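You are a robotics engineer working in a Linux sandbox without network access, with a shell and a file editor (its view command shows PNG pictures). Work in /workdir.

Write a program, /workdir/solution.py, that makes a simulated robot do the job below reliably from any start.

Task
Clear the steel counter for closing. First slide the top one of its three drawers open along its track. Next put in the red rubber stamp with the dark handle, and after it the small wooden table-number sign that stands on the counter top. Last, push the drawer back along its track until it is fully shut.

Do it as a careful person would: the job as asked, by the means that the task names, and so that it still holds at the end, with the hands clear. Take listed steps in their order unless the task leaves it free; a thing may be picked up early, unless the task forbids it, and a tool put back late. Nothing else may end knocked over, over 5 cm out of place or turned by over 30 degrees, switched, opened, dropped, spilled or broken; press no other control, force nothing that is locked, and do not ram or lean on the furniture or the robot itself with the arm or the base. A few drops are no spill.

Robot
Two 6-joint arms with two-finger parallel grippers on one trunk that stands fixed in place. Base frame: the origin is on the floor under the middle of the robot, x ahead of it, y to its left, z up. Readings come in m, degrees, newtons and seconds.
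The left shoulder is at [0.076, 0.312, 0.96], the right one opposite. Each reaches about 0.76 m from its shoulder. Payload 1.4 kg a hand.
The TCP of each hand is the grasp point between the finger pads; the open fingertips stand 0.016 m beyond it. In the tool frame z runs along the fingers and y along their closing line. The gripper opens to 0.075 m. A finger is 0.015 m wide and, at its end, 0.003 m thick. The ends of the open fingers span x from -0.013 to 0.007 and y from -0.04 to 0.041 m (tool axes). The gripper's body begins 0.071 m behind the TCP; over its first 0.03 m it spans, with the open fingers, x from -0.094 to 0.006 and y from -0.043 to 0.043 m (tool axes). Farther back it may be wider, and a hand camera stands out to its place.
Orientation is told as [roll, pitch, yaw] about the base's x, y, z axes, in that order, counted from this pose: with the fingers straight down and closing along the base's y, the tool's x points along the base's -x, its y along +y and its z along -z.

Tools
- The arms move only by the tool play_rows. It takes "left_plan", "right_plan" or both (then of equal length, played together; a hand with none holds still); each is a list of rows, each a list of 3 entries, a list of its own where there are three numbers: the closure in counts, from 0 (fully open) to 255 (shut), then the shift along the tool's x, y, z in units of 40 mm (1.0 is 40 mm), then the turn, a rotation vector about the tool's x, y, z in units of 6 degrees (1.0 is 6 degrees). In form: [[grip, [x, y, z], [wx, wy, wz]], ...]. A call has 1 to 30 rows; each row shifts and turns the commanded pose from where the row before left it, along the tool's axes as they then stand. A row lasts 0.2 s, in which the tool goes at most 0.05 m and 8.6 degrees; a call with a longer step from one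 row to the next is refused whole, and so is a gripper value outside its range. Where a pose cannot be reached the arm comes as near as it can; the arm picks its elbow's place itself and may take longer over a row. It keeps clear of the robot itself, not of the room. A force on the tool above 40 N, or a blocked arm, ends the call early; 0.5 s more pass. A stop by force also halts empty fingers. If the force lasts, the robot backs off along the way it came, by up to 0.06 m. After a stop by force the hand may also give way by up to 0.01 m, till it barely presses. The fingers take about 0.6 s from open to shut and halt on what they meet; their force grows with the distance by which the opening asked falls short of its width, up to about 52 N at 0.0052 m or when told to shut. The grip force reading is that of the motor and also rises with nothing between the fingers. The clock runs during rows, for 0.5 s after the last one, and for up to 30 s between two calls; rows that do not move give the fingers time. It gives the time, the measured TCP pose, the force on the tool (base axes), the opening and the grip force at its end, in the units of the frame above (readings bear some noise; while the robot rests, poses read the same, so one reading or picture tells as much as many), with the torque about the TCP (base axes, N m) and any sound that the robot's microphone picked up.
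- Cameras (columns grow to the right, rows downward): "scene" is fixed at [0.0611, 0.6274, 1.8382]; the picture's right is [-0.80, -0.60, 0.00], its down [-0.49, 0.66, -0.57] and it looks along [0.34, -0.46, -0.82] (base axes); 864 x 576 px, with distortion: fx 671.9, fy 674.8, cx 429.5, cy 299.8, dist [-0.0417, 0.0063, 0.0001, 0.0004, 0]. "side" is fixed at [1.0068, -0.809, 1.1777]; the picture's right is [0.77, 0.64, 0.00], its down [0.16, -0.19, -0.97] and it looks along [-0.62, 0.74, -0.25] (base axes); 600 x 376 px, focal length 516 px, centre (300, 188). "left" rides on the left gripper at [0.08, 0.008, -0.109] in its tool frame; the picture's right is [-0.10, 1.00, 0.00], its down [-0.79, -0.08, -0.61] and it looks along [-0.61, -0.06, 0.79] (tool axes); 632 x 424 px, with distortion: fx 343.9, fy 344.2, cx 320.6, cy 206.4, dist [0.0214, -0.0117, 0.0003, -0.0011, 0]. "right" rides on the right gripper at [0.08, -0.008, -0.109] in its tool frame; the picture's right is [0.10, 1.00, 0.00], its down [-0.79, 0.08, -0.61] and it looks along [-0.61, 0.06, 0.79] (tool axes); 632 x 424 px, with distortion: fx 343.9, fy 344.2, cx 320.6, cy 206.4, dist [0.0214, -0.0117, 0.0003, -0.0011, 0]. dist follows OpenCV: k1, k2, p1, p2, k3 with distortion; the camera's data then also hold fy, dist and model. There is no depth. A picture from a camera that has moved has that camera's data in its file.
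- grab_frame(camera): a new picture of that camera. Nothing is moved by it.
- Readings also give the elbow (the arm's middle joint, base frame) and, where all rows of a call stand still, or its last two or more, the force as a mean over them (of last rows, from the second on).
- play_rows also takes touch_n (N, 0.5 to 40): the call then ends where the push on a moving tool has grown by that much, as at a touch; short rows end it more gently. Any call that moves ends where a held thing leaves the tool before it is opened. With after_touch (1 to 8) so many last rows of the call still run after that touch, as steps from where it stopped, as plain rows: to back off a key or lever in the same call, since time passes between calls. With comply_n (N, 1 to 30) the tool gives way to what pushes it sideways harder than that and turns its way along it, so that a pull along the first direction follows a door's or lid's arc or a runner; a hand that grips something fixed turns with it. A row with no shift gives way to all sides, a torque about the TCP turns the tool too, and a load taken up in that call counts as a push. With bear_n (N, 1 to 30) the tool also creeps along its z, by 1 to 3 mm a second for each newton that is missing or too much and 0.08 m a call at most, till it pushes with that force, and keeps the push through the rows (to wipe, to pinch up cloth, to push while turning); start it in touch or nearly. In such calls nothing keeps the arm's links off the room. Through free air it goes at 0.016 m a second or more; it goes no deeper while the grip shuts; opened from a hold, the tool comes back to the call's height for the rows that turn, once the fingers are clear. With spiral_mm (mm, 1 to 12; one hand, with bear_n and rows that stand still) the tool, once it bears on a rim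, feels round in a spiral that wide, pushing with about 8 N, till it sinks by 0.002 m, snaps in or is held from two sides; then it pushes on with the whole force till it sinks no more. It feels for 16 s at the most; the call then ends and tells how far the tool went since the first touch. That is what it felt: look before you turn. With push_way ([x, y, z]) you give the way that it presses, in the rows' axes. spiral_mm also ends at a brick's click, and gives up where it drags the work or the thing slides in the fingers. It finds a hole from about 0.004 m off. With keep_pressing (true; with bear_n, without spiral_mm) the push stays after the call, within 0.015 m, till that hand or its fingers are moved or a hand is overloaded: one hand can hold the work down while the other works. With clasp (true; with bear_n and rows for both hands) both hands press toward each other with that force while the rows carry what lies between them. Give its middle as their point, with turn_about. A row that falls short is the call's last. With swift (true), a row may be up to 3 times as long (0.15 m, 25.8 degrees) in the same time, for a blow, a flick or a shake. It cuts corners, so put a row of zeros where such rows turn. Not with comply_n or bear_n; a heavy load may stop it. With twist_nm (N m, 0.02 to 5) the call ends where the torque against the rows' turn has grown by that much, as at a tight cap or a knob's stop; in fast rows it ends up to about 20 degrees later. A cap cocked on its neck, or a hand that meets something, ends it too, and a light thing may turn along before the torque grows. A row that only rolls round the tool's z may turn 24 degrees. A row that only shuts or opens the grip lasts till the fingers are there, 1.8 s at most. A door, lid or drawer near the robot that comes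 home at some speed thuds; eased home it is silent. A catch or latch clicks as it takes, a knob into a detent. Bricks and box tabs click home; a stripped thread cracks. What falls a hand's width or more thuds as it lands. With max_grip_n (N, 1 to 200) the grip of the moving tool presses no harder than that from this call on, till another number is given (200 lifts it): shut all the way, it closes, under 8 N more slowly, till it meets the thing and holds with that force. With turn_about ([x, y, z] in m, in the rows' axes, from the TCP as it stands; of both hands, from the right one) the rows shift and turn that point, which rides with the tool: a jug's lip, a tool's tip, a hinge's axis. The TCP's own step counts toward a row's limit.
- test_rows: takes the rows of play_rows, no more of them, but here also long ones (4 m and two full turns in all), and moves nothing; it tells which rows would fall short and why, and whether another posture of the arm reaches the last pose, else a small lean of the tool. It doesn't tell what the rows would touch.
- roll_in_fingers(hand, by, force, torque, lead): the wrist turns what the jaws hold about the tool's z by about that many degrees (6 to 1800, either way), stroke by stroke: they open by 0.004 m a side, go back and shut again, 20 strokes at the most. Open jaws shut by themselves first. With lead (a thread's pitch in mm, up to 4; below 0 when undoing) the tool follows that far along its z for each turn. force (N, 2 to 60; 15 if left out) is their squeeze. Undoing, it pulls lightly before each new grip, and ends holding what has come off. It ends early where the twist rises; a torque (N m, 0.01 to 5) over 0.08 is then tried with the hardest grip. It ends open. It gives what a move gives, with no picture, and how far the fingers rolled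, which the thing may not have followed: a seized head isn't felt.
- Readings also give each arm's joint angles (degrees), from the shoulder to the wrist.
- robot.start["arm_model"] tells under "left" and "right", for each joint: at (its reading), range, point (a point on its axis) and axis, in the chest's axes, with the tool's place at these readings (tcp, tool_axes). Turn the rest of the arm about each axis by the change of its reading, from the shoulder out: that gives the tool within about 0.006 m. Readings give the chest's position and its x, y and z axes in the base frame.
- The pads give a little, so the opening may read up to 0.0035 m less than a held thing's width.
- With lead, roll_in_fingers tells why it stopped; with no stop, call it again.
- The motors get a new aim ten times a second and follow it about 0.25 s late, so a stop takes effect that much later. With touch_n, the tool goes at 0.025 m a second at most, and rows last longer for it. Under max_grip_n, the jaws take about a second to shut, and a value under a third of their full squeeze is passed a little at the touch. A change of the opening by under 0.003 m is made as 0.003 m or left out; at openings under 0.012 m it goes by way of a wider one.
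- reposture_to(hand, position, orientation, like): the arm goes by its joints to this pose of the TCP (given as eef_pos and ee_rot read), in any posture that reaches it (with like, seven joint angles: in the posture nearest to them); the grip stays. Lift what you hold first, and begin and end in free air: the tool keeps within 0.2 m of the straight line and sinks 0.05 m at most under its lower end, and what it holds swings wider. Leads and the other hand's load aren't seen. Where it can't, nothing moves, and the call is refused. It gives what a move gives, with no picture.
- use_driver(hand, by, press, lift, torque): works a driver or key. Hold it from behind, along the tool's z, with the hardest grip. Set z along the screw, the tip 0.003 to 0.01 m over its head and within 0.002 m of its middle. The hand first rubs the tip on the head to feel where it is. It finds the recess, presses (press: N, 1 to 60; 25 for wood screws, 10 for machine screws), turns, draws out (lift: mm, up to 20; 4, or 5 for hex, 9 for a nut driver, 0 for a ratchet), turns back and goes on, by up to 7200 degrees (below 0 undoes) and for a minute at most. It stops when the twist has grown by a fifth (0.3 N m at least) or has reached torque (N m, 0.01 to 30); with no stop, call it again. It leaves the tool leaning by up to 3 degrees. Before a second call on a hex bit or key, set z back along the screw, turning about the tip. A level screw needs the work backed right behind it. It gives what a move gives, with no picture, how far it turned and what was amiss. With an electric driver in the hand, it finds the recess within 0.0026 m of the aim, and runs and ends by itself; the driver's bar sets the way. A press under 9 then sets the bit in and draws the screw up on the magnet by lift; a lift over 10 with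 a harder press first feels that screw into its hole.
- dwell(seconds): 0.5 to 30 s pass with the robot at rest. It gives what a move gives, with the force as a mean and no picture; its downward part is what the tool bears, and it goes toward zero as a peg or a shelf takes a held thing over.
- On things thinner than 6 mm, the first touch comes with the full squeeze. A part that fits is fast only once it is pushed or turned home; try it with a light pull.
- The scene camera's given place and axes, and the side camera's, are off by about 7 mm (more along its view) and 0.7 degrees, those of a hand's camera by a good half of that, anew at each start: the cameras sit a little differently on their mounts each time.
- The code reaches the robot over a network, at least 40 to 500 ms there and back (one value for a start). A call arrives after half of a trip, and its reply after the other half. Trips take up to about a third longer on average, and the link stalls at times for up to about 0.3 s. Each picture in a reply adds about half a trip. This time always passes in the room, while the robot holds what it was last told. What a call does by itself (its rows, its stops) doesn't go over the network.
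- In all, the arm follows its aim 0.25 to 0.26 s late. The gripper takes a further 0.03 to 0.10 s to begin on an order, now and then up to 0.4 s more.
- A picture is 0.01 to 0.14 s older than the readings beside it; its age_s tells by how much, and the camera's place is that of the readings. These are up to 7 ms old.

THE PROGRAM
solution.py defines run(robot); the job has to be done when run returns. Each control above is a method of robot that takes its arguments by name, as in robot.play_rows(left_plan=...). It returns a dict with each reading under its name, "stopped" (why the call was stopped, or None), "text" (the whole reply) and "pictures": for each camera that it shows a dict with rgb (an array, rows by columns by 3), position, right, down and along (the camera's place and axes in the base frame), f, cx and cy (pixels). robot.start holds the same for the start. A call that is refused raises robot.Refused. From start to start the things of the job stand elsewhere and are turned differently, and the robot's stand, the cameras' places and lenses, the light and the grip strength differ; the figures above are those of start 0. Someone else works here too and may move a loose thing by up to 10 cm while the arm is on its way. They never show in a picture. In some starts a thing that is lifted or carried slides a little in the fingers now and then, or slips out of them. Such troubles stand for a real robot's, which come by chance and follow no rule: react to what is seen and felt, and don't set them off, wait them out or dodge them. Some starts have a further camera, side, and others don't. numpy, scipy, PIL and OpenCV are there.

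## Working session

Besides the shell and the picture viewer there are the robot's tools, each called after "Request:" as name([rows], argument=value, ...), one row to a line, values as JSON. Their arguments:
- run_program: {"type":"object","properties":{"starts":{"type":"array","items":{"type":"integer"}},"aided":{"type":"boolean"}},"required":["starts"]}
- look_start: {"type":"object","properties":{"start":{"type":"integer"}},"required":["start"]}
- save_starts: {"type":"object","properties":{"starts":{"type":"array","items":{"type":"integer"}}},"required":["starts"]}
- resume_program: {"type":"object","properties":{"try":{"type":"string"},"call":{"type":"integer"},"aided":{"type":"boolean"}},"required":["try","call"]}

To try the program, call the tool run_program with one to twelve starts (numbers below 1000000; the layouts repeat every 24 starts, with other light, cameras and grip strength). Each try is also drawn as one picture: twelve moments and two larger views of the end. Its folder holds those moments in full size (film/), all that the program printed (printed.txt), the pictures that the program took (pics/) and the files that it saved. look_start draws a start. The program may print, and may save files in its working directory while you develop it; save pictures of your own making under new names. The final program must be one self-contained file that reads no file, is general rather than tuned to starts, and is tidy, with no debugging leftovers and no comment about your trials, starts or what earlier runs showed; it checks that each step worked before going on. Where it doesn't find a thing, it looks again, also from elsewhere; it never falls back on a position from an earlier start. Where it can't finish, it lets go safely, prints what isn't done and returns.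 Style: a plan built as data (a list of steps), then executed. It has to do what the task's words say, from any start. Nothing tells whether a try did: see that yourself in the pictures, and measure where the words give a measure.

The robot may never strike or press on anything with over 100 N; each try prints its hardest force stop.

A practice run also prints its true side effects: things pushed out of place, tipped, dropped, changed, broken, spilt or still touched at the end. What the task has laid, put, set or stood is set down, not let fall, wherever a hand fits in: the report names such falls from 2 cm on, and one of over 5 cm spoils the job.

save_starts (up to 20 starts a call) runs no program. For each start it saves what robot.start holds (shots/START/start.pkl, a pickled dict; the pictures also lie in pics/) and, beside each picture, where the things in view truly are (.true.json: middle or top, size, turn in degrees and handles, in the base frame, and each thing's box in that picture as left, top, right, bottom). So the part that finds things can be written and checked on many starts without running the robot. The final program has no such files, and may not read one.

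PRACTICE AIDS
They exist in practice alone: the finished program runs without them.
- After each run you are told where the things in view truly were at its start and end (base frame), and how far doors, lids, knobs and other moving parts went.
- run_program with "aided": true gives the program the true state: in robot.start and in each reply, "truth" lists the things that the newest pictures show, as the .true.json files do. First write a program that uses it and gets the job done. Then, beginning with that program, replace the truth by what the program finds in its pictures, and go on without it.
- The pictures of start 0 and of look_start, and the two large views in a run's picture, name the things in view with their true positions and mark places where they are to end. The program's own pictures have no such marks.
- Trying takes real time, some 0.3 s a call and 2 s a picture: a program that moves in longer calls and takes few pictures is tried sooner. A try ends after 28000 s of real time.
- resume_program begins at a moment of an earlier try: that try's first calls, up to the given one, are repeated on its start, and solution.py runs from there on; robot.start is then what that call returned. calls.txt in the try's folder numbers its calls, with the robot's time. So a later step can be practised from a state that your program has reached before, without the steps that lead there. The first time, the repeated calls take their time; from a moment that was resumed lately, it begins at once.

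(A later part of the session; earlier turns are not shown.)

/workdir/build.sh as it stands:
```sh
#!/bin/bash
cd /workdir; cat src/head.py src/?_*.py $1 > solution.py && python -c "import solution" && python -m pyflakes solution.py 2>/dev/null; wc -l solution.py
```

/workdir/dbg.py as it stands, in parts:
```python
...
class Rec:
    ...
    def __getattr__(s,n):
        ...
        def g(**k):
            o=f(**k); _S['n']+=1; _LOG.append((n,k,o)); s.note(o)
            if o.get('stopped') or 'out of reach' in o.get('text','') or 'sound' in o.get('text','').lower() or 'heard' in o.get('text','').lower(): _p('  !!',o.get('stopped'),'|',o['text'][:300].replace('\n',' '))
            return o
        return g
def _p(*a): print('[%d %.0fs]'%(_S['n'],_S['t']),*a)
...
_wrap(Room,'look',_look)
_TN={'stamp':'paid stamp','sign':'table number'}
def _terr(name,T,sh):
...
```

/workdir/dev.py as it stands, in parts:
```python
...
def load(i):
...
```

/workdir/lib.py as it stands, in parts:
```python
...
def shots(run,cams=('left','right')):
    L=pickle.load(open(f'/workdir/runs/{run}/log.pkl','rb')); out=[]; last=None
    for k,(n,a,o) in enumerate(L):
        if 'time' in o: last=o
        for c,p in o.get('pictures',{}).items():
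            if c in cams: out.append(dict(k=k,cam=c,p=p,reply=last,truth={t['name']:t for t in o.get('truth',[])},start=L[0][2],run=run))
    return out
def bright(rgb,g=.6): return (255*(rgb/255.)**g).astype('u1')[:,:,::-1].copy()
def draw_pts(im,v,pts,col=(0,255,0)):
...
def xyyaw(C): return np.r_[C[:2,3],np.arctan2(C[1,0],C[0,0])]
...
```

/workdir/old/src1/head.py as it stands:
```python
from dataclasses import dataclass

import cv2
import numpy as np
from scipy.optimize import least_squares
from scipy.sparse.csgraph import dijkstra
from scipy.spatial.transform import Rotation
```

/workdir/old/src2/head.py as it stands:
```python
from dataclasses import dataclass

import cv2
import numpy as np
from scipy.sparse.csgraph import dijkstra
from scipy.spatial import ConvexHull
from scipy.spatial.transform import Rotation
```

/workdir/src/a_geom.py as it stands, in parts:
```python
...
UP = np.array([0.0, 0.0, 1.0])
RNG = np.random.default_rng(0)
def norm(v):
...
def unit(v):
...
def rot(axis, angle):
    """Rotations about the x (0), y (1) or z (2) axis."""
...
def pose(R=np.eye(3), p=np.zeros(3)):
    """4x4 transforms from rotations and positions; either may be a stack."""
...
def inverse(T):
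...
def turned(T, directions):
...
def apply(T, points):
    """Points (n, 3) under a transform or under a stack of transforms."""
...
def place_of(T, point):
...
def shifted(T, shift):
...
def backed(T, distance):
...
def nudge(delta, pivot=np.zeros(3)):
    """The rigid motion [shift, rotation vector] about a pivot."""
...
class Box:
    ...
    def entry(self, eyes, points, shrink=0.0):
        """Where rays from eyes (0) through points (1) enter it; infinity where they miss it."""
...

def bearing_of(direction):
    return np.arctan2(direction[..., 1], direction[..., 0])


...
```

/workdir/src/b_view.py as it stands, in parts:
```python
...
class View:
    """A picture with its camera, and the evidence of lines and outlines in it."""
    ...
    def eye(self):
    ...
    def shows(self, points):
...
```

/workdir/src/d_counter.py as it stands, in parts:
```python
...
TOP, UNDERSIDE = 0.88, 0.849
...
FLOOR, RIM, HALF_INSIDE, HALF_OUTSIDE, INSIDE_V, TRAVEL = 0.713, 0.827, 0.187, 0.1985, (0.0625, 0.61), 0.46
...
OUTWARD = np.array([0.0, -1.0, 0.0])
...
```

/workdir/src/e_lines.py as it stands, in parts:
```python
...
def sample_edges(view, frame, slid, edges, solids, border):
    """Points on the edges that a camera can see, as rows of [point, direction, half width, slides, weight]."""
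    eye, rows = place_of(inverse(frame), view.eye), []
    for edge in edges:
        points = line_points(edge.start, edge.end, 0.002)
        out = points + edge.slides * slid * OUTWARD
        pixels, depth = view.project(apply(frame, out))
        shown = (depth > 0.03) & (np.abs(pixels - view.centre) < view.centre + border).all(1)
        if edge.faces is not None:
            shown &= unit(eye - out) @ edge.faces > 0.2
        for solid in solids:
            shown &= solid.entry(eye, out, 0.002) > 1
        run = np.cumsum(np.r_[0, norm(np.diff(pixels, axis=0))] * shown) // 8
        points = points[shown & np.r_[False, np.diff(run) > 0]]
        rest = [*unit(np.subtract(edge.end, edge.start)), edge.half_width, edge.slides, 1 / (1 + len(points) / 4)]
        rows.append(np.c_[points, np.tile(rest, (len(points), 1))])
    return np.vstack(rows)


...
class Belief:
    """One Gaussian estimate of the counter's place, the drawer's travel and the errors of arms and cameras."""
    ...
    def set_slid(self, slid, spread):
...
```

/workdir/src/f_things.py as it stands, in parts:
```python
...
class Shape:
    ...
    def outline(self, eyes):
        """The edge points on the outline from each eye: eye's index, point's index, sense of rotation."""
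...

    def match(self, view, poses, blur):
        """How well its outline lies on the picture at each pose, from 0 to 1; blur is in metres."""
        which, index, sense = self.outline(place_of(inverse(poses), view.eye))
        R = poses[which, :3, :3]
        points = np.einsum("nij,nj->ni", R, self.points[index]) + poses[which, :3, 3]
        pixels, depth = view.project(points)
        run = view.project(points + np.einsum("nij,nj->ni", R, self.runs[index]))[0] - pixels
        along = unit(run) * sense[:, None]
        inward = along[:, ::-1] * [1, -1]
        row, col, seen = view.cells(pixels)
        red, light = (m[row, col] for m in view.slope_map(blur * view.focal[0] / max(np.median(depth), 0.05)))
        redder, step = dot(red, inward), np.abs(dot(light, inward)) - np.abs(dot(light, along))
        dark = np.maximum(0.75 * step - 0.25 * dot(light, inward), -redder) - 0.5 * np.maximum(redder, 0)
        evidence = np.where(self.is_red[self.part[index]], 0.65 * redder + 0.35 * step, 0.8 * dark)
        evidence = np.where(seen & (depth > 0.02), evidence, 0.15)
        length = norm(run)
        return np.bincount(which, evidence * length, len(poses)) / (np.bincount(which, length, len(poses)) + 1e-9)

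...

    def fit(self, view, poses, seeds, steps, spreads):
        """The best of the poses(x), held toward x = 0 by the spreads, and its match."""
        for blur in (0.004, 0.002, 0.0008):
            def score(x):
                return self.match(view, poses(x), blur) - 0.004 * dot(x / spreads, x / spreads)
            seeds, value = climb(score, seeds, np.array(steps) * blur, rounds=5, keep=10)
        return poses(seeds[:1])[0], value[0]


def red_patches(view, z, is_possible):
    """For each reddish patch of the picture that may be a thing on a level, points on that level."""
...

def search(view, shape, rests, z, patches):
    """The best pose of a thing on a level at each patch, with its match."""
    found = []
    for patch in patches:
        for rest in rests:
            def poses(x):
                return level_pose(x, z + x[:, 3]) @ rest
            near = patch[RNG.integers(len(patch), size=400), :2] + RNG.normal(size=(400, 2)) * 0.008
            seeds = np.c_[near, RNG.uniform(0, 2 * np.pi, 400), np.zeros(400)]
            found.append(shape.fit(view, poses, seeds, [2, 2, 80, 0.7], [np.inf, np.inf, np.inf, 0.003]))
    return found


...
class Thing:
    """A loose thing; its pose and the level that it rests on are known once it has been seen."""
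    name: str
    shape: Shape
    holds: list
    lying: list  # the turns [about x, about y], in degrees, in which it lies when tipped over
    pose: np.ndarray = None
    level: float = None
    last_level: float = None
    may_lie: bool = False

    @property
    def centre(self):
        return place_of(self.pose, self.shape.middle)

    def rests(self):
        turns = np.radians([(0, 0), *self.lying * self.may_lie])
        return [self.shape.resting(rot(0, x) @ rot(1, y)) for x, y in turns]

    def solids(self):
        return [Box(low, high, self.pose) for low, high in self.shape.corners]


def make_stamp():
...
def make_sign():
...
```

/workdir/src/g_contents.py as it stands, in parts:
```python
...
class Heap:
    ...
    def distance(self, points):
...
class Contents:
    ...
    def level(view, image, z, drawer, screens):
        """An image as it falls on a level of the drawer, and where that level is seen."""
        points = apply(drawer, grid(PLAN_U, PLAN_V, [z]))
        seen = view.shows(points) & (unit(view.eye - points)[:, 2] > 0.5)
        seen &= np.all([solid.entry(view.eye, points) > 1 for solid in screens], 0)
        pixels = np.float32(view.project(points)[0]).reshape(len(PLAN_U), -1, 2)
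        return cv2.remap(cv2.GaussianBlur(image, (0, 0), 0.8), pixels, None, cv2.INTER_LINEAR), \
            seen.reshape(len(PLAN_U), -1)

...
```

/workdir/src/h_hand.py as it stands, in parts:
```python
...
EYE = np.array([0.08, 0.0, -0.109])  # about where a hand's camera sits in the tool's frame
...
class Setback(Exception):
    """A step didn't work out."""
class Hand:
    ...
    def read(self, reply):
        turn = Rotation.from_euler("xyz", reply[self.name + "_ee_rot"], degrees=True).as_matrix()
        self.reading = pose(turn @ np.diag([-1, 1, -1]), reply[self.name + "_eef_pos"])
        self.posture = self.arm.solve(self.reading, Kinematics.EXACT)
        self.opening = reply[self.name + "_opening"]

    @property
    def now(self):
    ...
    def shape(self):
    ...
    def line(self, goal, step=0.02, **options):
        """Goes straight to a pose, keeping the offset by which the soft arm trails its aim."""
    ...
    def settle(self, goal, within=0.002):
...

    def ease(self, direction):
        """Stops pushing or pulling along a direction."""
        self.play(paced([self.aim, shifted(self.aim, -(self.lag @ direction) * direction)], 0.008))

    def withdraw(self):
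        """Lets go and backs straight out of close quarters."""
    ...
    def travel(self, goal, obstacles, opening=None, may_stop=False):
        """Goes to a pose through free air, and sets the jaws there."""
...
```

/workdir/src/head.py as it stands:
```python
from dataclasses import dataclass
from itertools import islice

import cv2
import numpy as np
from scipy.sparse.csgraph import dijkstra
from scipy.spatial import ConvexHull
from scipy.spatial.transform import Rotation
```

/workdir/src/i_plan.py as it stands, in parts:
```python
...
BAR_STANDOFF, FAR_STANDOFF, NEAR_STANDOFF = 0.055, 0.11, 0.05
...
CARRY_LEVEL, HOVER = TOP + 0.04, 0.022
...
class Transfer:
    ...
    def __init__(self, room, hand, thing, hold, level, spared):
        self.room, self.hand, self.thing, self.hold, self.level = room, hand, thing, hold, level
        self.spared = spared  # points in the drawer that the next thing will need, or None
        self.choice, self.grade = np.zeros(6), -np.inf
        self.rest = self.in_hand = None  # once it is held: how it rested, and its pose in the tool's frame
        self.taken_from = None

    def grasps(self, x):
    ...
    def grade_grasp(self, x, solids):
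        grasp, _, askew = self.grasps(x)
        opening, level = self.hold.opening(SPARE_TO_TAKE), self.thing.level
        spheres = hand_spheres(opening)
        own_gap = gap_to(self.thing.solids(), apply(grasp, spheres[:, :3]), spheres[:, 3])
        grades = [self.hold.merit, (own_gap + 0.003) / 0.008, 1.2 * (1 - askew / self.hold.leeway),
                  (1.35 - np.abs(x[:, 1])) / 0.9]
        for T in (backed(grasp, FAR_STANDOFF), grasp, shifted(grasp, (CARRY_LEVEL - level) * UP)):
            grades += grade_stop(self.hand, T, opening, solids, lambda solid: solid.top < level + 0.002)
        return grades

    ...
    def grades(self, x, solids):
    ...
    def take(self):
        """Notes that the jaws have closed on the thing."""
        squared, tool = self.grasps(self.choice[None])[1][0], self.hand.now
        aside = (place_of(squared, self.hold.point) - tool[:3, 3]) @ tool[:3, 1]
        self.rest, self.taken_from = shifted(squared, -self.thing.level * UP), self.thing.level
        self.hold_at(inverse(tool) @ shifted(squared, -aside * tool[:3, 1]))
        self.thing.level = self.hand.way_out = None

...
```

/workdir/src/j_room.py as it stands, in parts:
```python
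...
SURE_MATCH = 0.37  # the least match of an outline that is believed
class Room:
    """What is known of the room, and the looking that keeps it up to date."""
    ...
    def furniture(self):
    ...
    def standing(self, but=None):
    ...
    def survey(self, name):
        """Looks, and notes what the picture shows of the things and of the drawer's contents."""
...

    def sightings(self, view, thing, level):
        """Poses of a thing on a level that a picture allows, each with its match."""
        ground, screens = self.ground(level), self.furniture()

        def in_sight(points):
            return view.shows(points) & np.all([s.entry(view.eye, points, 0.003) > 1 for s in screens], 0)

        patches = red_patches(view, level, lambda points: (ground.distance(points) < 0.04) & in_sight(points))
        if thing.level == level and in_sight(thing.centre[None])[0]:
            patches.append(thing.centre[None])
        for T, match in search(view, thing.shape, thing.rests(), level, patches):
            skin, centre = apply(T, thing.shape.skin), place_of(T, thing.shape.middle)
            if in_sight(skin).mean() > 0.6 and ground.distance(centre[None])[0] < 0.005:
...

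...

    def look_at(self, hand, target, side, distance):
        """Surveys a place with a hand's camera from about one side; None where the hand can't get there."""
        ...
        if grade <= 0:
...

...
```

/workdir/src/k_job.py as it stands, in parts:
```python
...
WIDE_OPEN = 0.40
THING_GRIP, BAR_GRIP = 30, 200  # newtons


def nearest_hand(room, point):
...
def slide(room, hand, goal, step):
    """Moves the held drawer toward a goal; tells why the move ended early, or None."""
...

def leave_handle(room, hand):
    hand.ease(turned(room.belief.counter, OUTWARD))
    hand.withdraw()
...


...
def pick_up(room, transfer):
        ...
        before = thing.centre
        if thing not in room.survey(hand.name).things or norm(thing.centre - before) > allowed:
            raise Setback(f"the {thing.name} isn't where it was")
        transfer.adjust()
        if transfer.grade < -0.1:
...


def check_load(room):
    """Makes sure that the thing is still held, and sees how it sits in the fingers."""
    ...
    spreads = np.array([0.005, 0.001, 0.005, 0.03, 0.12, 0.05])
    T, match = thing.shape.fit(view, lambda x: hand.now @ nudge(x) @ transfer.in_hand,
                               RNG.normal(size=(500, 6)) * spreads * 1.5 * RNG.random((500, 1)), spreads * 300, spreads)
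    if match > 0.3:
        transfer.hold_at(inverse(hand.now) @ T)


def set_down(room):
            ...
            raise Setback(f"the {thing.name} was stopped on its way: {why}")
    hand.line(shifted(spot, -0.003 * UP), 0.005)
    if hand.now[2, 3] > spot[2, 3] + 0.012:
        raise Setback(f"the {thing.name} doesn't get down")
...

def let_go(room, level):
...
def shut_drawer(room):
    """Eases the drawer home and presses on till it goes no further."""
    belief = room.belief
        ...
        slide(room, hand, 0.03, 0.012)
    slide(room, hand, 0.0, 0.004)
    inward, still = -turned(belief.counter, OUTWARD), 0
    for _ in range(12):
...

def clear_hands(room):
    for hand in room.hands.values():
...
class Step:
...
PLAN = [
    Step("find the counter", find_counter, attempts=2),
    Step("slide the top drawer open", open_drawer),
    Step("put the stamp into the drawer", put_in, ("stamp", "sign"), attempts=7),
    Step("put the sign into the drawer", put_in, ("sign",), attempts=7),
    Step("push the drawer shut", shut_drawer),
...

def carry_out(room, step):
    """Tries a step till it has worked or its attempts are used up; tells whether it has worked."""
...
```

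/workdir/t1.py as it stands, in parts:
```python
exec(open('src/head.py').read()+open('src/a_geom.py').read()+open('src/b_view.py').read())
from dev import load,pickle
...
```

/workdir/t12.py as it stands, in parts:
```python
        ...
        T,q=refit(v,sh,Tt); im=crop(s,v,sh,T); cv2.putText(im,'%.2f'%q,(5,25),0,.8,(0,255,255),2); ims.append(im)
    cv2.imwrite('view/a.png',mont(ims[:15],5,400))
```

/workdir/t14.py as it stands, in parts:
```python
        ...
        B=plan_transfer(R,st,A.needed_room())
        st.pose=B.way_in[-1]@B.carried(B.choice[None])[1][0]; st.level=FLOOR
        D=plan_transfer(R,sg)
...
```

```bash
cd /workdir && cat mont.py && cat > rv.py <<'EOF'
from lib import *
TN={'stamp':'paid stamp','sign':'table number'}
def replay(run):
    """yield dicts with view (posed, masked), truth so far"""
    L=pickle.load(open(f'/workdir/runs/{run}/log.pkl','rb')); V=pickle.load(open(f'/workdir/runs/{run}/views.pkl','rb'))
    out={}
    for d in V:
        tr={}
        for n,a,o in L[:d['k']+1]:
            for t in o.get('truth',[]) or []: tr[t['name']]=t
        d['truth']=tr; d['p']=L[d['k']][2]['pictures'][d['c']]; out[d['k']]=d
    return out
def view_of(d):
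    v=View(d['p']); v.pose=d['pose']; v.hidden=np.unpackbits(d['hidden'])[:v.height*v.width].reshape(v.height,v.width)>0
    return v
def draw_shape(im,v,sh,T,col=(0,255,0)):
    w,i,s=sh.outline(place_of(inverse(T[None]),v.eye)); return draw_pts(im,v,apply(T,sh.points[i]),col)
def true_pose(d,name,sh):
    t=d['truth'][TN[name]]; return pose(rot(2,np.radians(t['yaw'])),np.array(t['centre'])-sh.middle*UP)
EOF
cat > t16.py <<'EOF'
from rv import *
D=replay('006_start0'); ims=[]
for k,name in ((37,'stamp'),(45,'stamp'),(53,'stamp'),(58,'stamp'),(81,'stamp'),(89,'stamp'),(110,'sign'),(119,'sign')):
    d=D[k]; v=view_of(d); th=make_stamp() if name=='stamp' else make_sign(); sh=th.shape
    T0=true_pose(d,name,sh)
    sp=np.array([.006,.006,.006,.02,.02,.1])
    T,m=sh.fit(v,lambda x:nudge(x,T0[:3,3])@T0,RNG.normal(size=(500,6))*sp,sp*300,sp*2)
    print(k,name,round(m,2),(T[:3,3]-T0[:3,3])*1e3,'dist',norm(v.eye-T[:3,3]))
    im=bright(d['p']['rgb']); im[v.hidden]//=2; draw_shape(im,v,sh,T); cv2.putText(im,f'{k} {m:.2f}',(5,20),0,.7,(0,255,255),2); ims.append(im)
cv2.imwrite('view/a.png',np.vstack([np.hstack(ims[i:i+2]) for i in range(0,8,2)]))
EOF
export OMP_NUM_THREADS=1; python t16.py
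```

```text
import pickle, cv2, numpy as np, sys
def mont(ims,cols,w):
    ims=[cv2.resize(i,(w,int(w*ims[0].shape[0]/ims[0].shape[1])),interpolation=cv2.INTER_AREA) for i in ims]
    while len(ims)%cols: ims.append(np.zeros_like(ims[0]))
    return np.vstack([np.hstack(ims[r:r+cols]) for r in range(0,len(ims),cols)])
if __name__=='__main__':
    for k in range(2):
        ims=[]
        for i in range(12*k,12*k+12):
            s=pickle.load(open(f'shots/{i}/start.pkl','rb'))
            im=s['pictures']['scene']['rgb'][:,:,::-1].copy()
            cv2.putText(im,str(i),(10,40),0,1.3,(0,255,255),3)
            ims.append(im)
        cv2.imwrite(f'view/scene{k}.png',mont(ims,3,640))
37 stamp 0.19 [-6.4126 -2.3113  4.0418] dist 0.24360036470546012
45 stamp 0.33 [4.8374 0.3928 0.4524] dist 0.26081575533113416
53 stamp 0.36 [-4.1481 -3.591   6.1469] dist 0.26056022238356713
58 stamp 0.26 [-1.3172  0.6896  2.8003] dist 0.20685028637607056
81 stamp 0.09 [11.4325 -3.0034  0.3532] dist 0.16669171192879503
89 stamp 0.04 [9.3556 9.6965 7.9175] dist 0.20949149273480613
110 sign 0.3 [32.5641 -0.2149 -0.6553] dist 0.19012750683887808
119 sign 0.33 [ 7.7826 -3.1927 -1.8156] dist 0.2296118361911281
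```

View /workdir/view/a.png

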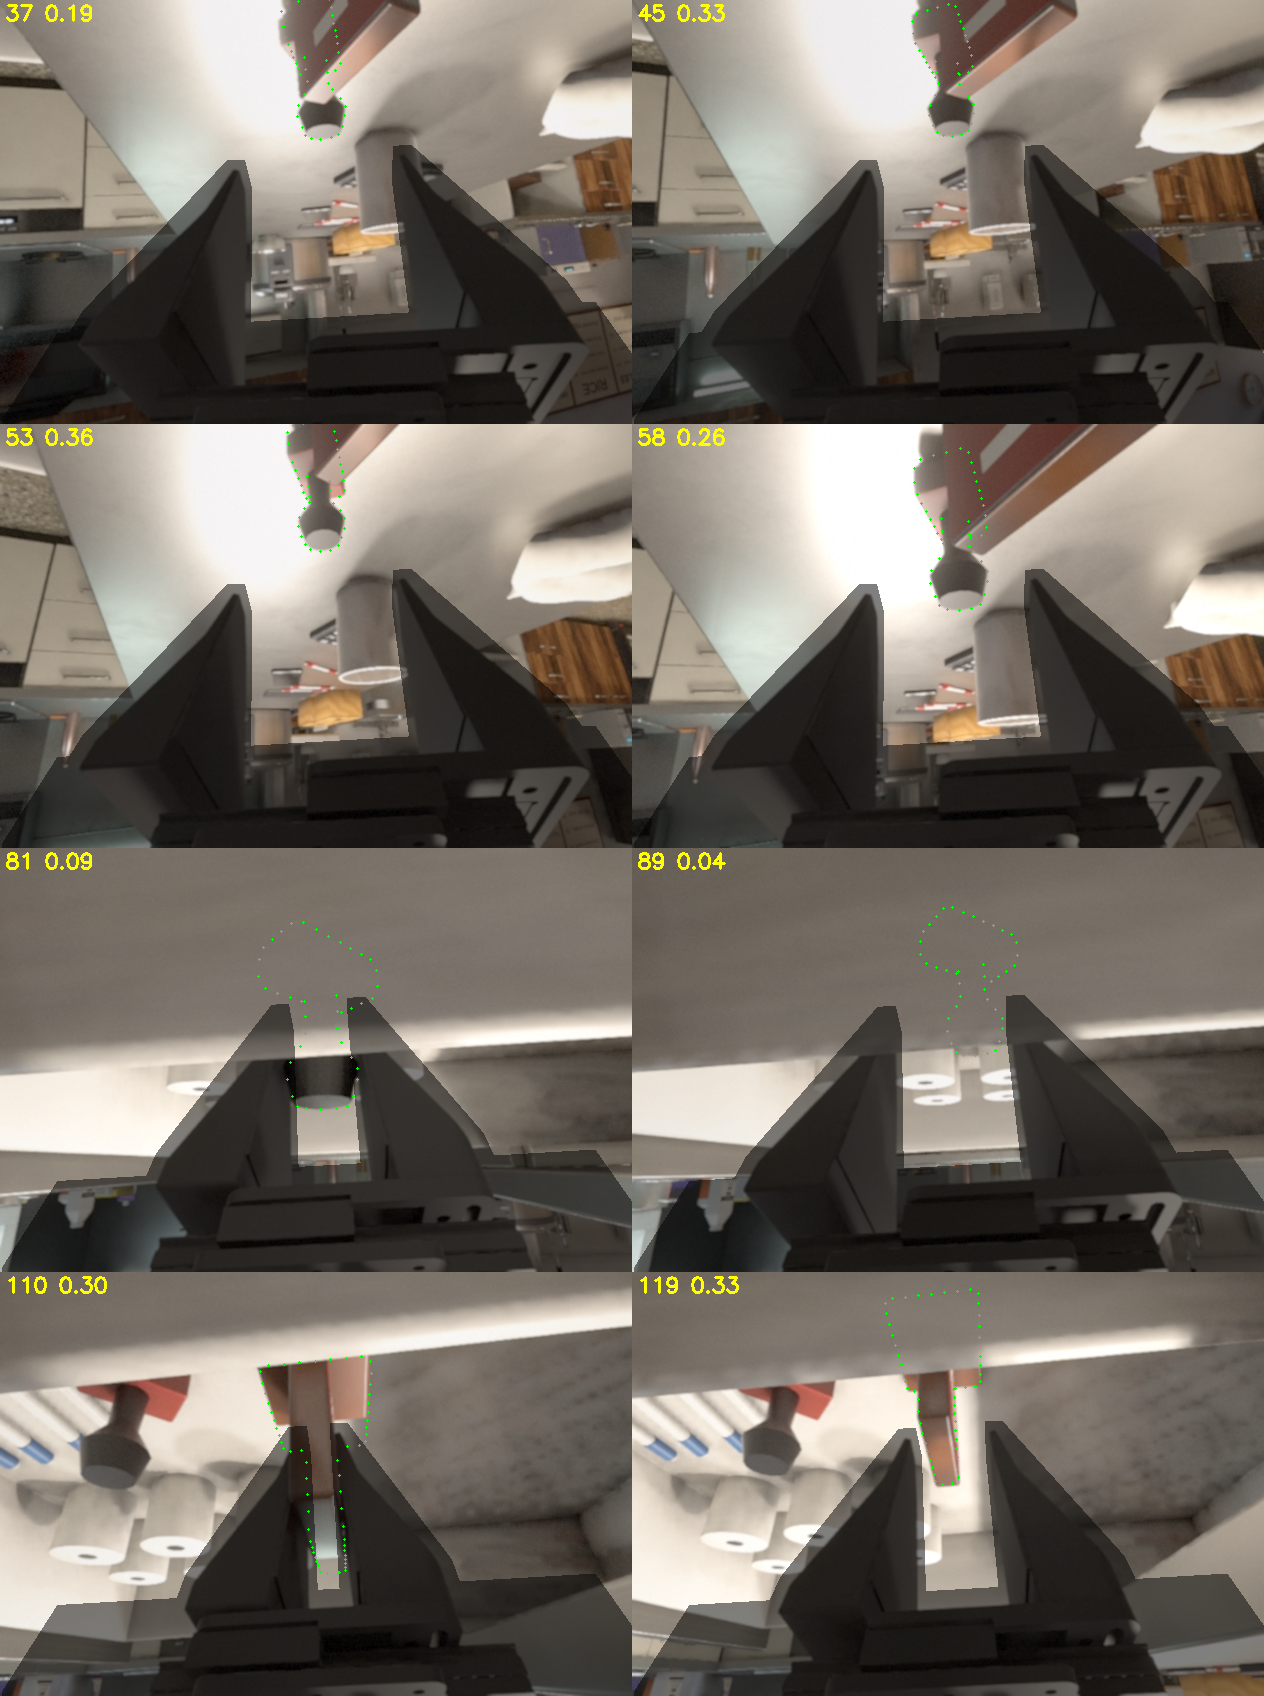

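```bash
cd /workdir && cp -r src old/src3 && python - <<'EOF'
import re
def sub(f,a,b,n=1):
    s=open(f).read(); assert s.count(a)>=1,(f,a); open(f,'w').write(s.replace(a,b) if n==0 else s.replace(a,b,n))
f='src/f_things.py'
sub(f,'''    def match(self, view, poses, blur):
        """How well its outline lies on the picture at each pose, from 0 to 1; blur is in metres."""''','''    def match(self, view, poses, blur, screens=()):
        """How well its outline lies on the picture at each pose, from 0 to 1; blur is in metres."""''')
sub(f,'''        evidence = np.where(seen & (depth > 0.02), evidence, 0.15)
        length = norm(run)
''','''        seen &= (depth > 0.02) & unscreened(view.eye, points, screens, -0.0015)
        evidence, length = np.where(seen, evidence, 0.15), norm(run) * np.where(seen, 1, 0.35)
''')
sub(f,'''    def fit(self, view, poses, seeds, steps, spreads):
        """The best of the poses(x), held toward x = 0 by the spreads, and its match."""
        for blur in (0.004, 0.002, 0.0008):
            def score(x):
                return self.match(view, poses(x), blur) - 0.004''','''    def fit(self, view, poses, seeds, steps, spreads, screens):
        """The best of the poses(x), held toward x = 0 by the spreads, and its match."""
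        cloud = apply(poses(seeds[:30]), self.skin)
        screens = [solid for solid in screens if not unscreened(view.eye, cloud, [solid]).all()]
        for blur in (0.004, 0.002, 0.0008):
            def score(x):
                return self.match(view, poses(x), blur, screens) - 0.004''')
sub(f,'def search(view, shape, rests, z, patches):','def search(view, shape, rests, z, patches, screens):')
sub(f,'[np.inf, np.inf, np.inf, 0.003]))','[np.inf, np.inf, np.inf, 0.003], screens))')
sub(f,'''    may_lie: bool = False
''','''    may_lie: bool = False
    lost_at: np.ndarray = np.inf  # where a picture from near by last failed to show it
''')
f='src/a_geom.py'
sub(f,'''def bearing_of(''','''def unscreened(eyes, points, solids, shrink=0.0):
    """Which points can be seen past some solids."""
    free = np.ones(np.shape(points)[:-1], bool)
    for solid in solids:
        free &= solid.entry(eyes, points, shrink) > 1
    return free


def bearing_of(''')
f='src/e_lines.py'
sub(f,'''        for solid in solids:
            shown &= solid.entry(eye, out, 0.002) > 1
''','''        shown &= unscreened(eye, out, solids, 0.002)
''')
f='src/g_contents.py'
sub(f,'''        seen = view.shows(points) & (unit(view.eye - points)[:, 2] > 0.5)
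        seen &= np.all([solid.entry(view.eye, points) > 1 for solid in screens], 0)
''','''        seen = view.shows(points) & (unit(view.eye - points)[:, 2] > 0.5) & unscreened(view.eye, points, screens)
''')
f='src/j_room.py'
s=open(f).read()
a=s.index('    def sightings('); b=s.index('    def look_at(')
s=s[:a]+'''    def screens(self, thing, level):
        """What may hide a thing on a level."""
        return [solid for solid in self.furniture() + self.standing(but=thing) if solid.top > level + 0.002]

    def sightings(self, view, thing, level):
        """Poses of a thing on a level that a picture allows, each with its match."""
        ground, screens = self.ground(level), self.screens(thing, level)

        def is_possible(points):
            return (ground.distance(points) < 0.04) & unscreened(view.eye, points, self.furniture(), 0.003)

        patches = red_patches(view, level, is_possible)
        if thing.level == level and view.shows(apply(thing.pose, thing.shape.skin)).any():
            patches.append(thing.centre[None])
        for T, match in search(view, thing.shape, thing.rests(), level, patches, screens):
            skin, centre = apply(T, thing.shape.skin), place_of(T, thing.shape.middle)
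            expected = thing.level == level and norm(centre - thing.centre) < 0.025
            shown = skin[view.shows(skin) & unscreened(view.eye, skin, screens)]
            if len(shown) > (0.35 if expected else 0.6) * len(skin) and ground.distance(centre[None])[0] < 0.005:
                beyond = view.eye + 2 * (shown - view.eye)
                covers_other = unscreened(view.eye, beyond, self.standing(but=thing), -0.004).mean() < 0.4
                yield match + 0.07 * expected - 0.15 * covers_other - 0.04 * (T[2, 2] < 0.9), level, T

    def spot(self, view, thing):
        """Updates a thing's pose from a picture; tells whether it was seen."""
        levels = [thing.level] if thing.level else [TOP, FLOOR] if thing.may_lie else [TOP]
        found = [f for level in levels if view.eye[2] > level + 0.06 for f in self.sightings(view, thing, level)]
        match, level, T = max(found, key=lambda f: f[0], default=(0, None, None))
        if match > SURE_MATCH:
            thing.pose, thing.level, thing.last_level = T, level, level
        return match > SURE_MATCH

'''+s[b:]
open(f,'w').write(s)
EOF
cat > t16.py <<'EOF'
from rv import *
run=sys.argv[1]; D=replay(run); 
class R0(Room):
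    def __init__(s): s.things={t.name:t for t in (make_sign(),make_stamp())}
for k,d in D.items():
    if k<int(sys.argv[2]) or k>int(sys.argv[3]): continue
    R=R0(); R.belief=Belief(xyyaw(d['counter'])); R.belief.set_slid(d['slid'],.001); v=view_of(d)
    for n,t in R.things.items():
        T=true_pose(d,n,t.shape); z=T[2,3]; t.pose=shifted(T,[.004,0,0]); t.level=TOP if abs(z-TOP)<.004 else FLOOR if abs(z-FLOOR)<.004 else None
    o='%3d %5s'%(k,d['c']); t0=time.time()
    for n,t in R.things.items():
        if not t.level: o+=' | held'; continue
        f=sorted(R.sightings(v,t,t.level),key=lambda f:-f[0]); T0=true_pose(d,n,t.shape)
        good=[x for x in f if norm(x[2][:3,3]-T0[:3,3])<.02]; bad=[x for x in f if norm(x[2][:3,3]-T0[:3,3])>=.02]
        o+=' | %s %s wrong %.2f'%(n,'%.2f %s'%(good[0][0],((good[0][2][:3,3]-T0[:3,3])*1e3).round()) if good else '-',bad[0][0] if bad else 0)
    print(o,'%.1fs'%(time.time()-t0))
EOF
export OMP_NUM_THREADS=1; python t16.py 006_start0 26 124
```

```text
 27 right | sign - wrong 0.00 | stamp - wrong 0.00 0.7s
 29 right | sign - wrong 0.13 | stamp 0.56 [ 1.  6. -1.] wrong 0.13 1.4s
 32 scene | sign 0.72 [ 5. -1. -1.] wrong 0.15 | stamp 0.67 [ 4. -0. -1.] wrong 0.16 1.4s
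 34  left | sign 0.57 [ 6. -1.  0.] wrong 0.00 | stamp 0.55 [11. -0. -1.] wrong 0.00 0.9s
 37  left | sign - wrong 0.11 | stamp - wrong 0.14 1.2s
 40 scene | sign 0.72 [ 5. -2. -0.] wrong 0.16 | stamp 0.67 [ 4. -1. -1.] wrong 0.19 1.4s
 42  left | sign 0.62 [5. 0. 0.] wrong 0.00 | stamp 0.57 [ 7.  2. -0.] wrong 0.00 1.0s
 45  left | sign - wrong 0.00 | stamp 0.48 [3. 0. 1.] wrong 0.00 1.1s
 48 scene | sign 0.72 [ 5. -2.  0.] wrong 0.17 | stamp 0.68 [ 4. -1. -1.] wrong 0.21 1.4s
 50  left | sign 0.60 [ 4. -1. -0.] wrong 0.00 | stamp 0.56 [ 6.  1. -0.] wrong 0.00 1.0s
 53  left | sign - wrong 0.00 | stamp 0.52 [ 5.  1. -1.] wrong 0.00 1.1s
 58  left | sign - wrong 0.15 | stamp 0.45 [3. 3. 1.] wrong 0.00 1.2s
 63 scene | sign 0.72 [ 6. -2. -2.] wrong 0.18 | stamp 0.67 [ 4. -1. -0.] wrong 0.25 1.4s
 65  left | sign 0.63 [ 2. -1. -2.] wrong 0.12 | stamp 0.55 [ 3.  0. -2.] wrong 0.00 0.7s
 68  left | sign - wrong 0.19 | stamp 0.56 [ 5.  0. -1.] wrong 0.18 1.4s
 71  left | sign - wrong 0.14 | stamp 0.53 [ 4.  1. -1.] wrong 0.00 1.4s
 76  left | sign - wrong 0.30 | held 0.6s
 78  left | sign - wrong 0.00 | held 0.0s
 81  left | sign - wrong 0.00 | held 0.0s
 89  left | sign - wrong 0.00 | stamp - wrong 0.00 0.2s
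 93 scene | sign 0.72 [ 3. -1.  0.] wrong 0.20 | stamp 0.73 [ 7. -5. -1.] wrong 0.18 1.0s
 94 scene | sign 0.72 [ 3. -1. -0.] wrong 0.21 | stamp 0.73 [ 6. -6. -1.] wrong 0.18 1.0s
 96  left | sign 0.60 [ 3. -3. -1.] wrong 0.00 | stamp - wrong 0.00 0.5s
 99  left | sign 0.62 [ 4. -1. -2.] wrong 0.12 | stamp - wrong 0.00 1.0s
102  left | sign 0.61 [ 3. -1. -1.] wrong 0.00 | stamp - wrong 0.00 0.5s
106  left | held | stamp - wrong 0.00 0.0s
108  left | held | stamp - wrong 0.24 0.3s
110  left | held | stamp - wrong 0.00 0.7s
119  left | sign - wrong 0.00 | stamp 0.46 [12. -8. -1.] wrong 0.00 1.4s
123 scene | sign 0.70 [ 5. -3. -0.] wrong 0.28 | stamp 0.73 [ 6. -6. -0.] wrong 0.18 1.1s
```

```bash
cd /workdir && python - <<'EOF'
import pickle,glob
for f in sorted(glob.glob('runs/*/log.pkl')):
    L=pickle.load(open(f,'rb'))
    for k,(n,a,o) in enumerate(L):
        if o.get('heard') or o.get('stopped'): print(f,k,n,repr(o.get('heard')),o.get('stopped'))
print(L[137][2].keys()); print(L[137][2]['text'][-900:]); print(L[136][2].keys())
EOF
```

```text
runs/006_start0/log.pkl 137 play_rows 'click' None
dict_keys(['stopped', 'text', 'time', 'left_eef_pos', 'left_ee_rot', 'left_ft_force', 'left_wrist_torque', 'left_opening', 'left_grasp_force', 'left_joint angles', 'left_elbow', 'right_eef_pos', 'right_ee_rot', 'right_ft_force', 'right_wrist_torque', 'right_opening', 'right_grasp_force', 'right_joint angles', 'right_elbow', "right joints allow a turn about the tool's z of", 'chest position', 'chest axes', 'heard', 'truth', 'pictures'])
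time: 331.1
left_eef_pos: [0.1361, 0.5154, 1.0415]
left_ee_rot: [0.2, -2.2, 69.9]
left_ft_force: [0.8, 1.5, 0.4]
left_wrist_torque: [0.03, 0.03, 0.01]
left_opening: 0.0745
left_grasp_force: 0.0
left_joint angles: [-70.3, -0.4, 0.0, 90.6, 87.7, 90.2, -0.4]
left_elbow: [0.066, 0.317, 1.2239]
right_eef_pos: [0.5662, 0.0962, 0.7916]
right_ee_rot: [71.6, -4.6, -23.8]
right_ft_force: [-10.1, -6.6, 4.9]
right_wrist_torque: [0.0, -0.25, -0.29]
right_opening: 0.0109
right_grasp_force: 51.4
right_joint angles: [26.2, 72.8, 0.0, 70.9, -30.8, 53.8, 71.1]
right_elbow: [0.304, -0.1802, 1.0379]
right joints allow a turn about the tool's z of: [40.0, -190.0]
chest position: [-0.0002, -0.0001, 0.96]
chest axes: [[1.0, 0.0, 0.0001], [0.0, 1.0, 0.0001], [-0.0001, -0.0001, 1.0]]
heard: click
dict_keys(['stopped', 'text', 'time', 'left_eef_pos', 'left_ee_rot', 'left_ft_force', 'left_wrist_torque', 'left_opening', 'left_grasp_force', 'left_joint angles', 'left_elbow', 'right_eef_pos', 'right_ee_rot', 'right_ft_force', 'right_wrist_torque', 'right_opening', 'right_grasp_force', 'right_joint angles', 'right_elbow', "right joints allow a turn about the tool's z of", 'chest position', 'chest axes', 'truth', 'pictures'])
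```

```bash
cd /workdir && python - <<'EOF'
def sub(f,a,b,n=1):
    s=open(f).read(); assert s.count(a)>=1,(f,a); open(f,'w').write(s.replace(a,b) if n==0 else s.replace(a,b,n))
sub('src/a_geom.py','''        free &= solid.entry(eyes, points, shrink) > 1''','''        free = free & (solid.entry(eyes, points, shrink) > 1)''')
f='src/i_plan.py'
sub(f,'''        for T in (backed(grasp, FAR_STANDOFF), grasp, shifted(grasp, (CARRY_LEVEL - level) * UP)):''','''        marks = apply(self.thing.pose, self.thing.shape.skin[::6])
        for standoff in (FAR_STANDOFF, NEAR_STANDOFF):
            eyes = apply(backed(grasp, standoff), [EYE])
            grades.append(0.35 + 0.8 * unscreened(eyes, marks, self.room.standing(but=self.thing)).mean(-1))
        for T in (backed(grasp, FAR_STANDOFF), grasp, shifted(grasp, (CARRY_LEVEL - level) * UP)):''')
sub(f,'''        self.taken_from = None
''','''        self.taken_from = self.taken_at = None  # the level that it stood on, and the tool's pose there
''')
sub(f,'''        self.rest, self.taken_from = shifted(squared, -self.thing.level * UP), self.thing.level
''','''        self.rest, self.taken_from, self.taken_at = shifted(squared, -self.thing.level * UP), self.thing.level, tool
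''')
f='src/h_hand.py'
sub(f,'''        self.opening = reply[self.name + "_opening"]
''','''        self.opening, self.heard = reply[self.name + "_opening"], str(reply.get("heard", ""))
''')
sub(f,'''    def ease(self''','''    def touch_down(self, height):
        """Sinks to about a height, and on from there till what it holds bears on something."""
        self.line(shifted(self.now, (height - self.now[2, 3]) * UP), 0.005)
        for _ in range(5):
            before = self.now[2, 3]
            if self.line(shifted(self.now, -0.005 * UP), 0.005) or before - self.now[2, 3] < 0.0015:
                break

    def ease(self''')
f='src/k_job.py'
sub(f,'''        if thing not in room.survey(hand.name).things or norm(thing.centre - before) > allowed:
            raise Setback(f"the {thing.name} isn't where it was")
''','''        if thing not in room.survey(hand.name).things and norm(before - thing.lost_at) > 0.015:
            thing.lost_at = before
            raise Setback(f"the {thing.name} doesn't show where it was")
        if norm(thing.centre - before) > allowed:
            raise Setback(f"the {thing.name} has moved")
''')
sub(f,'''    T, match = thing.shape.fit(view, lambda x: hand.now @ nudge(x) @ transfer.in_hand,
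                               RNG.normal(size=(500, 6)) * spreads * 1.5 * RNG.random((500, 1)), spreads * 300, spreads)
    if match > 0.3:
''','''    seeds, screens = RNG.normal(size=(500, 6)) * spreads * 1.5 * RNG.random((500, 1)), room.screens(thing, FLOOR)
    T, match = thing.shape.fit(view, lambda x: hand.now @ nudge(x) @ transfer.in_hand, seeds, spreads * 300, spreads,
                               screens)
    if match > 0.3 and unscreened(view.eye, apply(T, thing.shape.skin), screens).mean() > 0.7:
''')
sub(f,'''    hand.line(shifted(spot, -0.003 * UP), 0.005)
''','''    hand.touch_down(spot[2, 3])
''')
s=open(f).read()
a=s.index('    slide(room, hand, 0.0, 0.004)\n'); b=s.index('    leave_handle(room, hand)\n    counter = belief.counter')
s=s[:a]+'''    why, inward = slide(room, hand, 0.0, 0.004), -turned(belief.counter, OUTWARD)
    for _ in range(15):
        is_home = "click" in hand.heard or hand.lag @ inward > HARDEST_PUSH
        why = why or slide(room, hand, belief.slid - 0.005, 0.004)
        if why or is_home:
            break
'''+s[b:]
s=s.replace('''"""Eases the drawer home and presses on till it goes no further."""''','''"""Eases the drawer home and presses on till its catch takes."""''')
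s=s.replace('''THING_GRIP, BAR_GRIP = 30, 200  # newtons
''','''THING_GRIP, BAR_GRIP = 30, 200  # newtons
HARDEST_PUSH = 0.045  # how far the soft arm's aim may run ahead of a drawer that has stopped
''')
s=s.replace('''def clear_hands(room):''','''def put_back(room):
    """Sets a thing that is still held down where it was taken."""
    transfer = room.transfer
    if transfer:
        hand, spot = transfer.hand, transfer.taken_at
        above = shifted(spot, (CARRY_LEVEL - transfer.taken_from) * UP)
        if hand.travel(above, room.solids(hand), may_stop=True) or hand.settle(above):
            check_load(room)
            raise Setback("the way back is blocked")
        hand.touch_down(spot[2, 3])
        let_go(room, transfer.taken_from)


def put_down_here(room):
    """Sets a thing that is still held down on what is under it."""
    if room.transfer:
        hand = room.transfer.hand
        for _ in range(20):
            before = hand.now[2, 3]
            if hand.line(shifted(hand.now, -0.02 * UP), 0.005) or before - hand.now[2, 3] < 0.005:
                break
        hand.ease(UP)
        let_go(room, None)


def clear_hands(room):''')
a=s.index('def carry_out(')
s=s[:a].rstrip('\n')+'''
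RETREAT = [
    Step("put back what is held", put_back),
    Step("put down what is held", put_down_here),
    Step("draw the hands clear", clear_hands),
]


def carry_out(room, step):
    """Tries a step till it has worked or its attempts are used up; tells whether it has worked."""
    for _ in range(step.attempts):
        try:
            for hand in room.hands.values():
                hand.withdraw()
            step.action(room, *step.arguments)
            return True
        except (Setback, room.robot.Refused) as setback:
            print(f"{step.title}: {setback}")
    return False


def run(robot):
    room = Room(robot)
    for done, step in enumerate(PLAN):
        if not carry_out(room, step):
            for way_out in RETREAT:
                carry_out(room, way_out)
            print("Not done: " + "; ".join(left.title for left in PLAN[done:]) + ".")
            return
    print("The stamp and the sign are in the top drawer, and it is shut.")
'''
open(f,'w').write(s)
sub('dbg.py',"""_p('  !!',o.get('stopped'),'|',o['text'][:300].replace('\\n',' '))""","""_p('  !!',o.get('stopped'),'|',o.get('heard'),'|',[l for l in o['text'].split('\\n') if 'reach' in l][:1])""")
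EOF
export OMP_NUM_THREADS=1; ./build.sh dbg.py; python t14.py 0 '[0,2,11,12,10,14]'
```

```text
1849 solution.py
 0 slid 0.400  3.3s l h0 g -inf tilt   0 spot (   0,  0) tuck  0 | stamp l h0 g -inf tilt   0 spot (   0,  0) tuck  0 | sign l h0 g -inf tilt   0 spot (   0,  0) tuck  0
 2 slid 0.400  3.2s l h0 g -inf tilt   0 spot (   0,  0) tuck  0 | stamp l h0 g -inf tilt   0 spot (   0,  0) tuck  0 | sign l h0 g -inf tilt   0 spot (   0,  0) tuck  0
11 slid 0.400  3.1s l h0 g -inf tilt   0 spot (   0,  0) tuck  0 | stamp l h0 g -inf tilt   0 spot (   0,  0) tuck  0 | sign l h0 g -inf tilt   0 spot (   0,  0) tuck  0
12 slid 0.400  3.3s l h0 g -inf tilt   0 spot (   0,  0) tuck  0 | stamp l h0 g -inf tilt   0 spot (   0,  0) tuck  0 | sign l h0 g -inf tilt   0 spot (   0,  0) tuck  0
10 slid 0.306  3.2s l h0 g -inf tilt   0 spot (   0,  0) tuck  0 | stamp l h0 g -inf tilt   0 spot (   0,  0) tuck  0 | sign l h0 g -inf tilt   0 spot (   0,  0) tuck  0
14 slid 0.306  3.1s l h0 g -inf tilt   0 spot (   0,  0) tuck  0 | stamp l h0 g -inf tilt   0 spot (   0,  0) tuck  0 | sign l h0 g -inf tilt   0 spot (   0,  0) tuck  0
```

```bash
cd /workdir && sed -i 's/t.level=TOP$/t.level=t.last_level=TOP/' t14.py && sed -i 's/st.level=FLOOR$/st.level=st.last_level=FLOOR/' t14.py && export OMP_NUM_THREADS=1; python t14.py 0 '[0,2,11,12,10,14]'
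```

```text
Traceback (most recent call last):
  File "/workdir/t14.py", line 26, in <module>
    st.level=None; A=plan_transfer(R,sg); st.level=t.last_level=TOP
                                                   ^^^^^^^^^^^^
AttributeError: 'float' object has no attribute 'last_level' and no __dict__ for setting new attributes
```

```bash
cd /workdir && sed -i 's/st.level=t.last_level=TOP/st.level=TOP/' t14.py && export OMP_NUM_THREADS=1; python t14.py 0 '[0,2,11,12,10,14]'
```

```text
 0 slid 0.400  7.6s l h0 g 1.00 tilt -24 spot (-118,333) tuck  0 | stamp l h0 g 0.66 tilt -43 spot ( -40,226) tuck  3 | sign l h0 g 1.00 tilt -23 spot (-120,333) tuck  0
 2 slid 0.400 10.8s l h1 g 0.45 tilt -23 spot (-120,316) tuck  3 | stamp l h0 g 0.61 tilt -45 spot ( -42,222) tuck  0 | sign l h1 g 0.45 tilt -23 spot (-120,316) tuck  0
11 slid 0.400  7.8s l h0 g 0.90 tilt -31 spot (-112,309) tuck 13 | stamp l h0 g 0.72 tilt -40 spot (  32,340) tuck  0 | sign l h0 g 0.90 tilt -31 spot (-112,261) tuck  0
12 slid 0.400 11.4s l h1 g 0.45 tilt -20 spot (-123,254) tuck  0 | stamp l h0 g 0.96 tilt -28 spot (  -1,335) tuck  2 | sign l h1 g 0.45 tilt -19 spot (-123,275) tuck  0
10 slid 0.306  9.3s l h0 g 1.00 tilt -25 spot (-118,233) tuck  0 | stamp l h0 g 0.35 tilt -52 spot ( -38,277) tuck 34 | sign l h0 g 1.00 tilt -24 spot (-119,231) tuck  0
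14 slid 0.306  9.4s l h0 g 1.00 tilt -24 spot (-119,234) tuck  0 | stamp r h0 g 0.58 tilt -29 spot ( -44,214) tuck  0 | sign l h0 g 0.95 tilt -23 spot (-125,235) tuck  0
```

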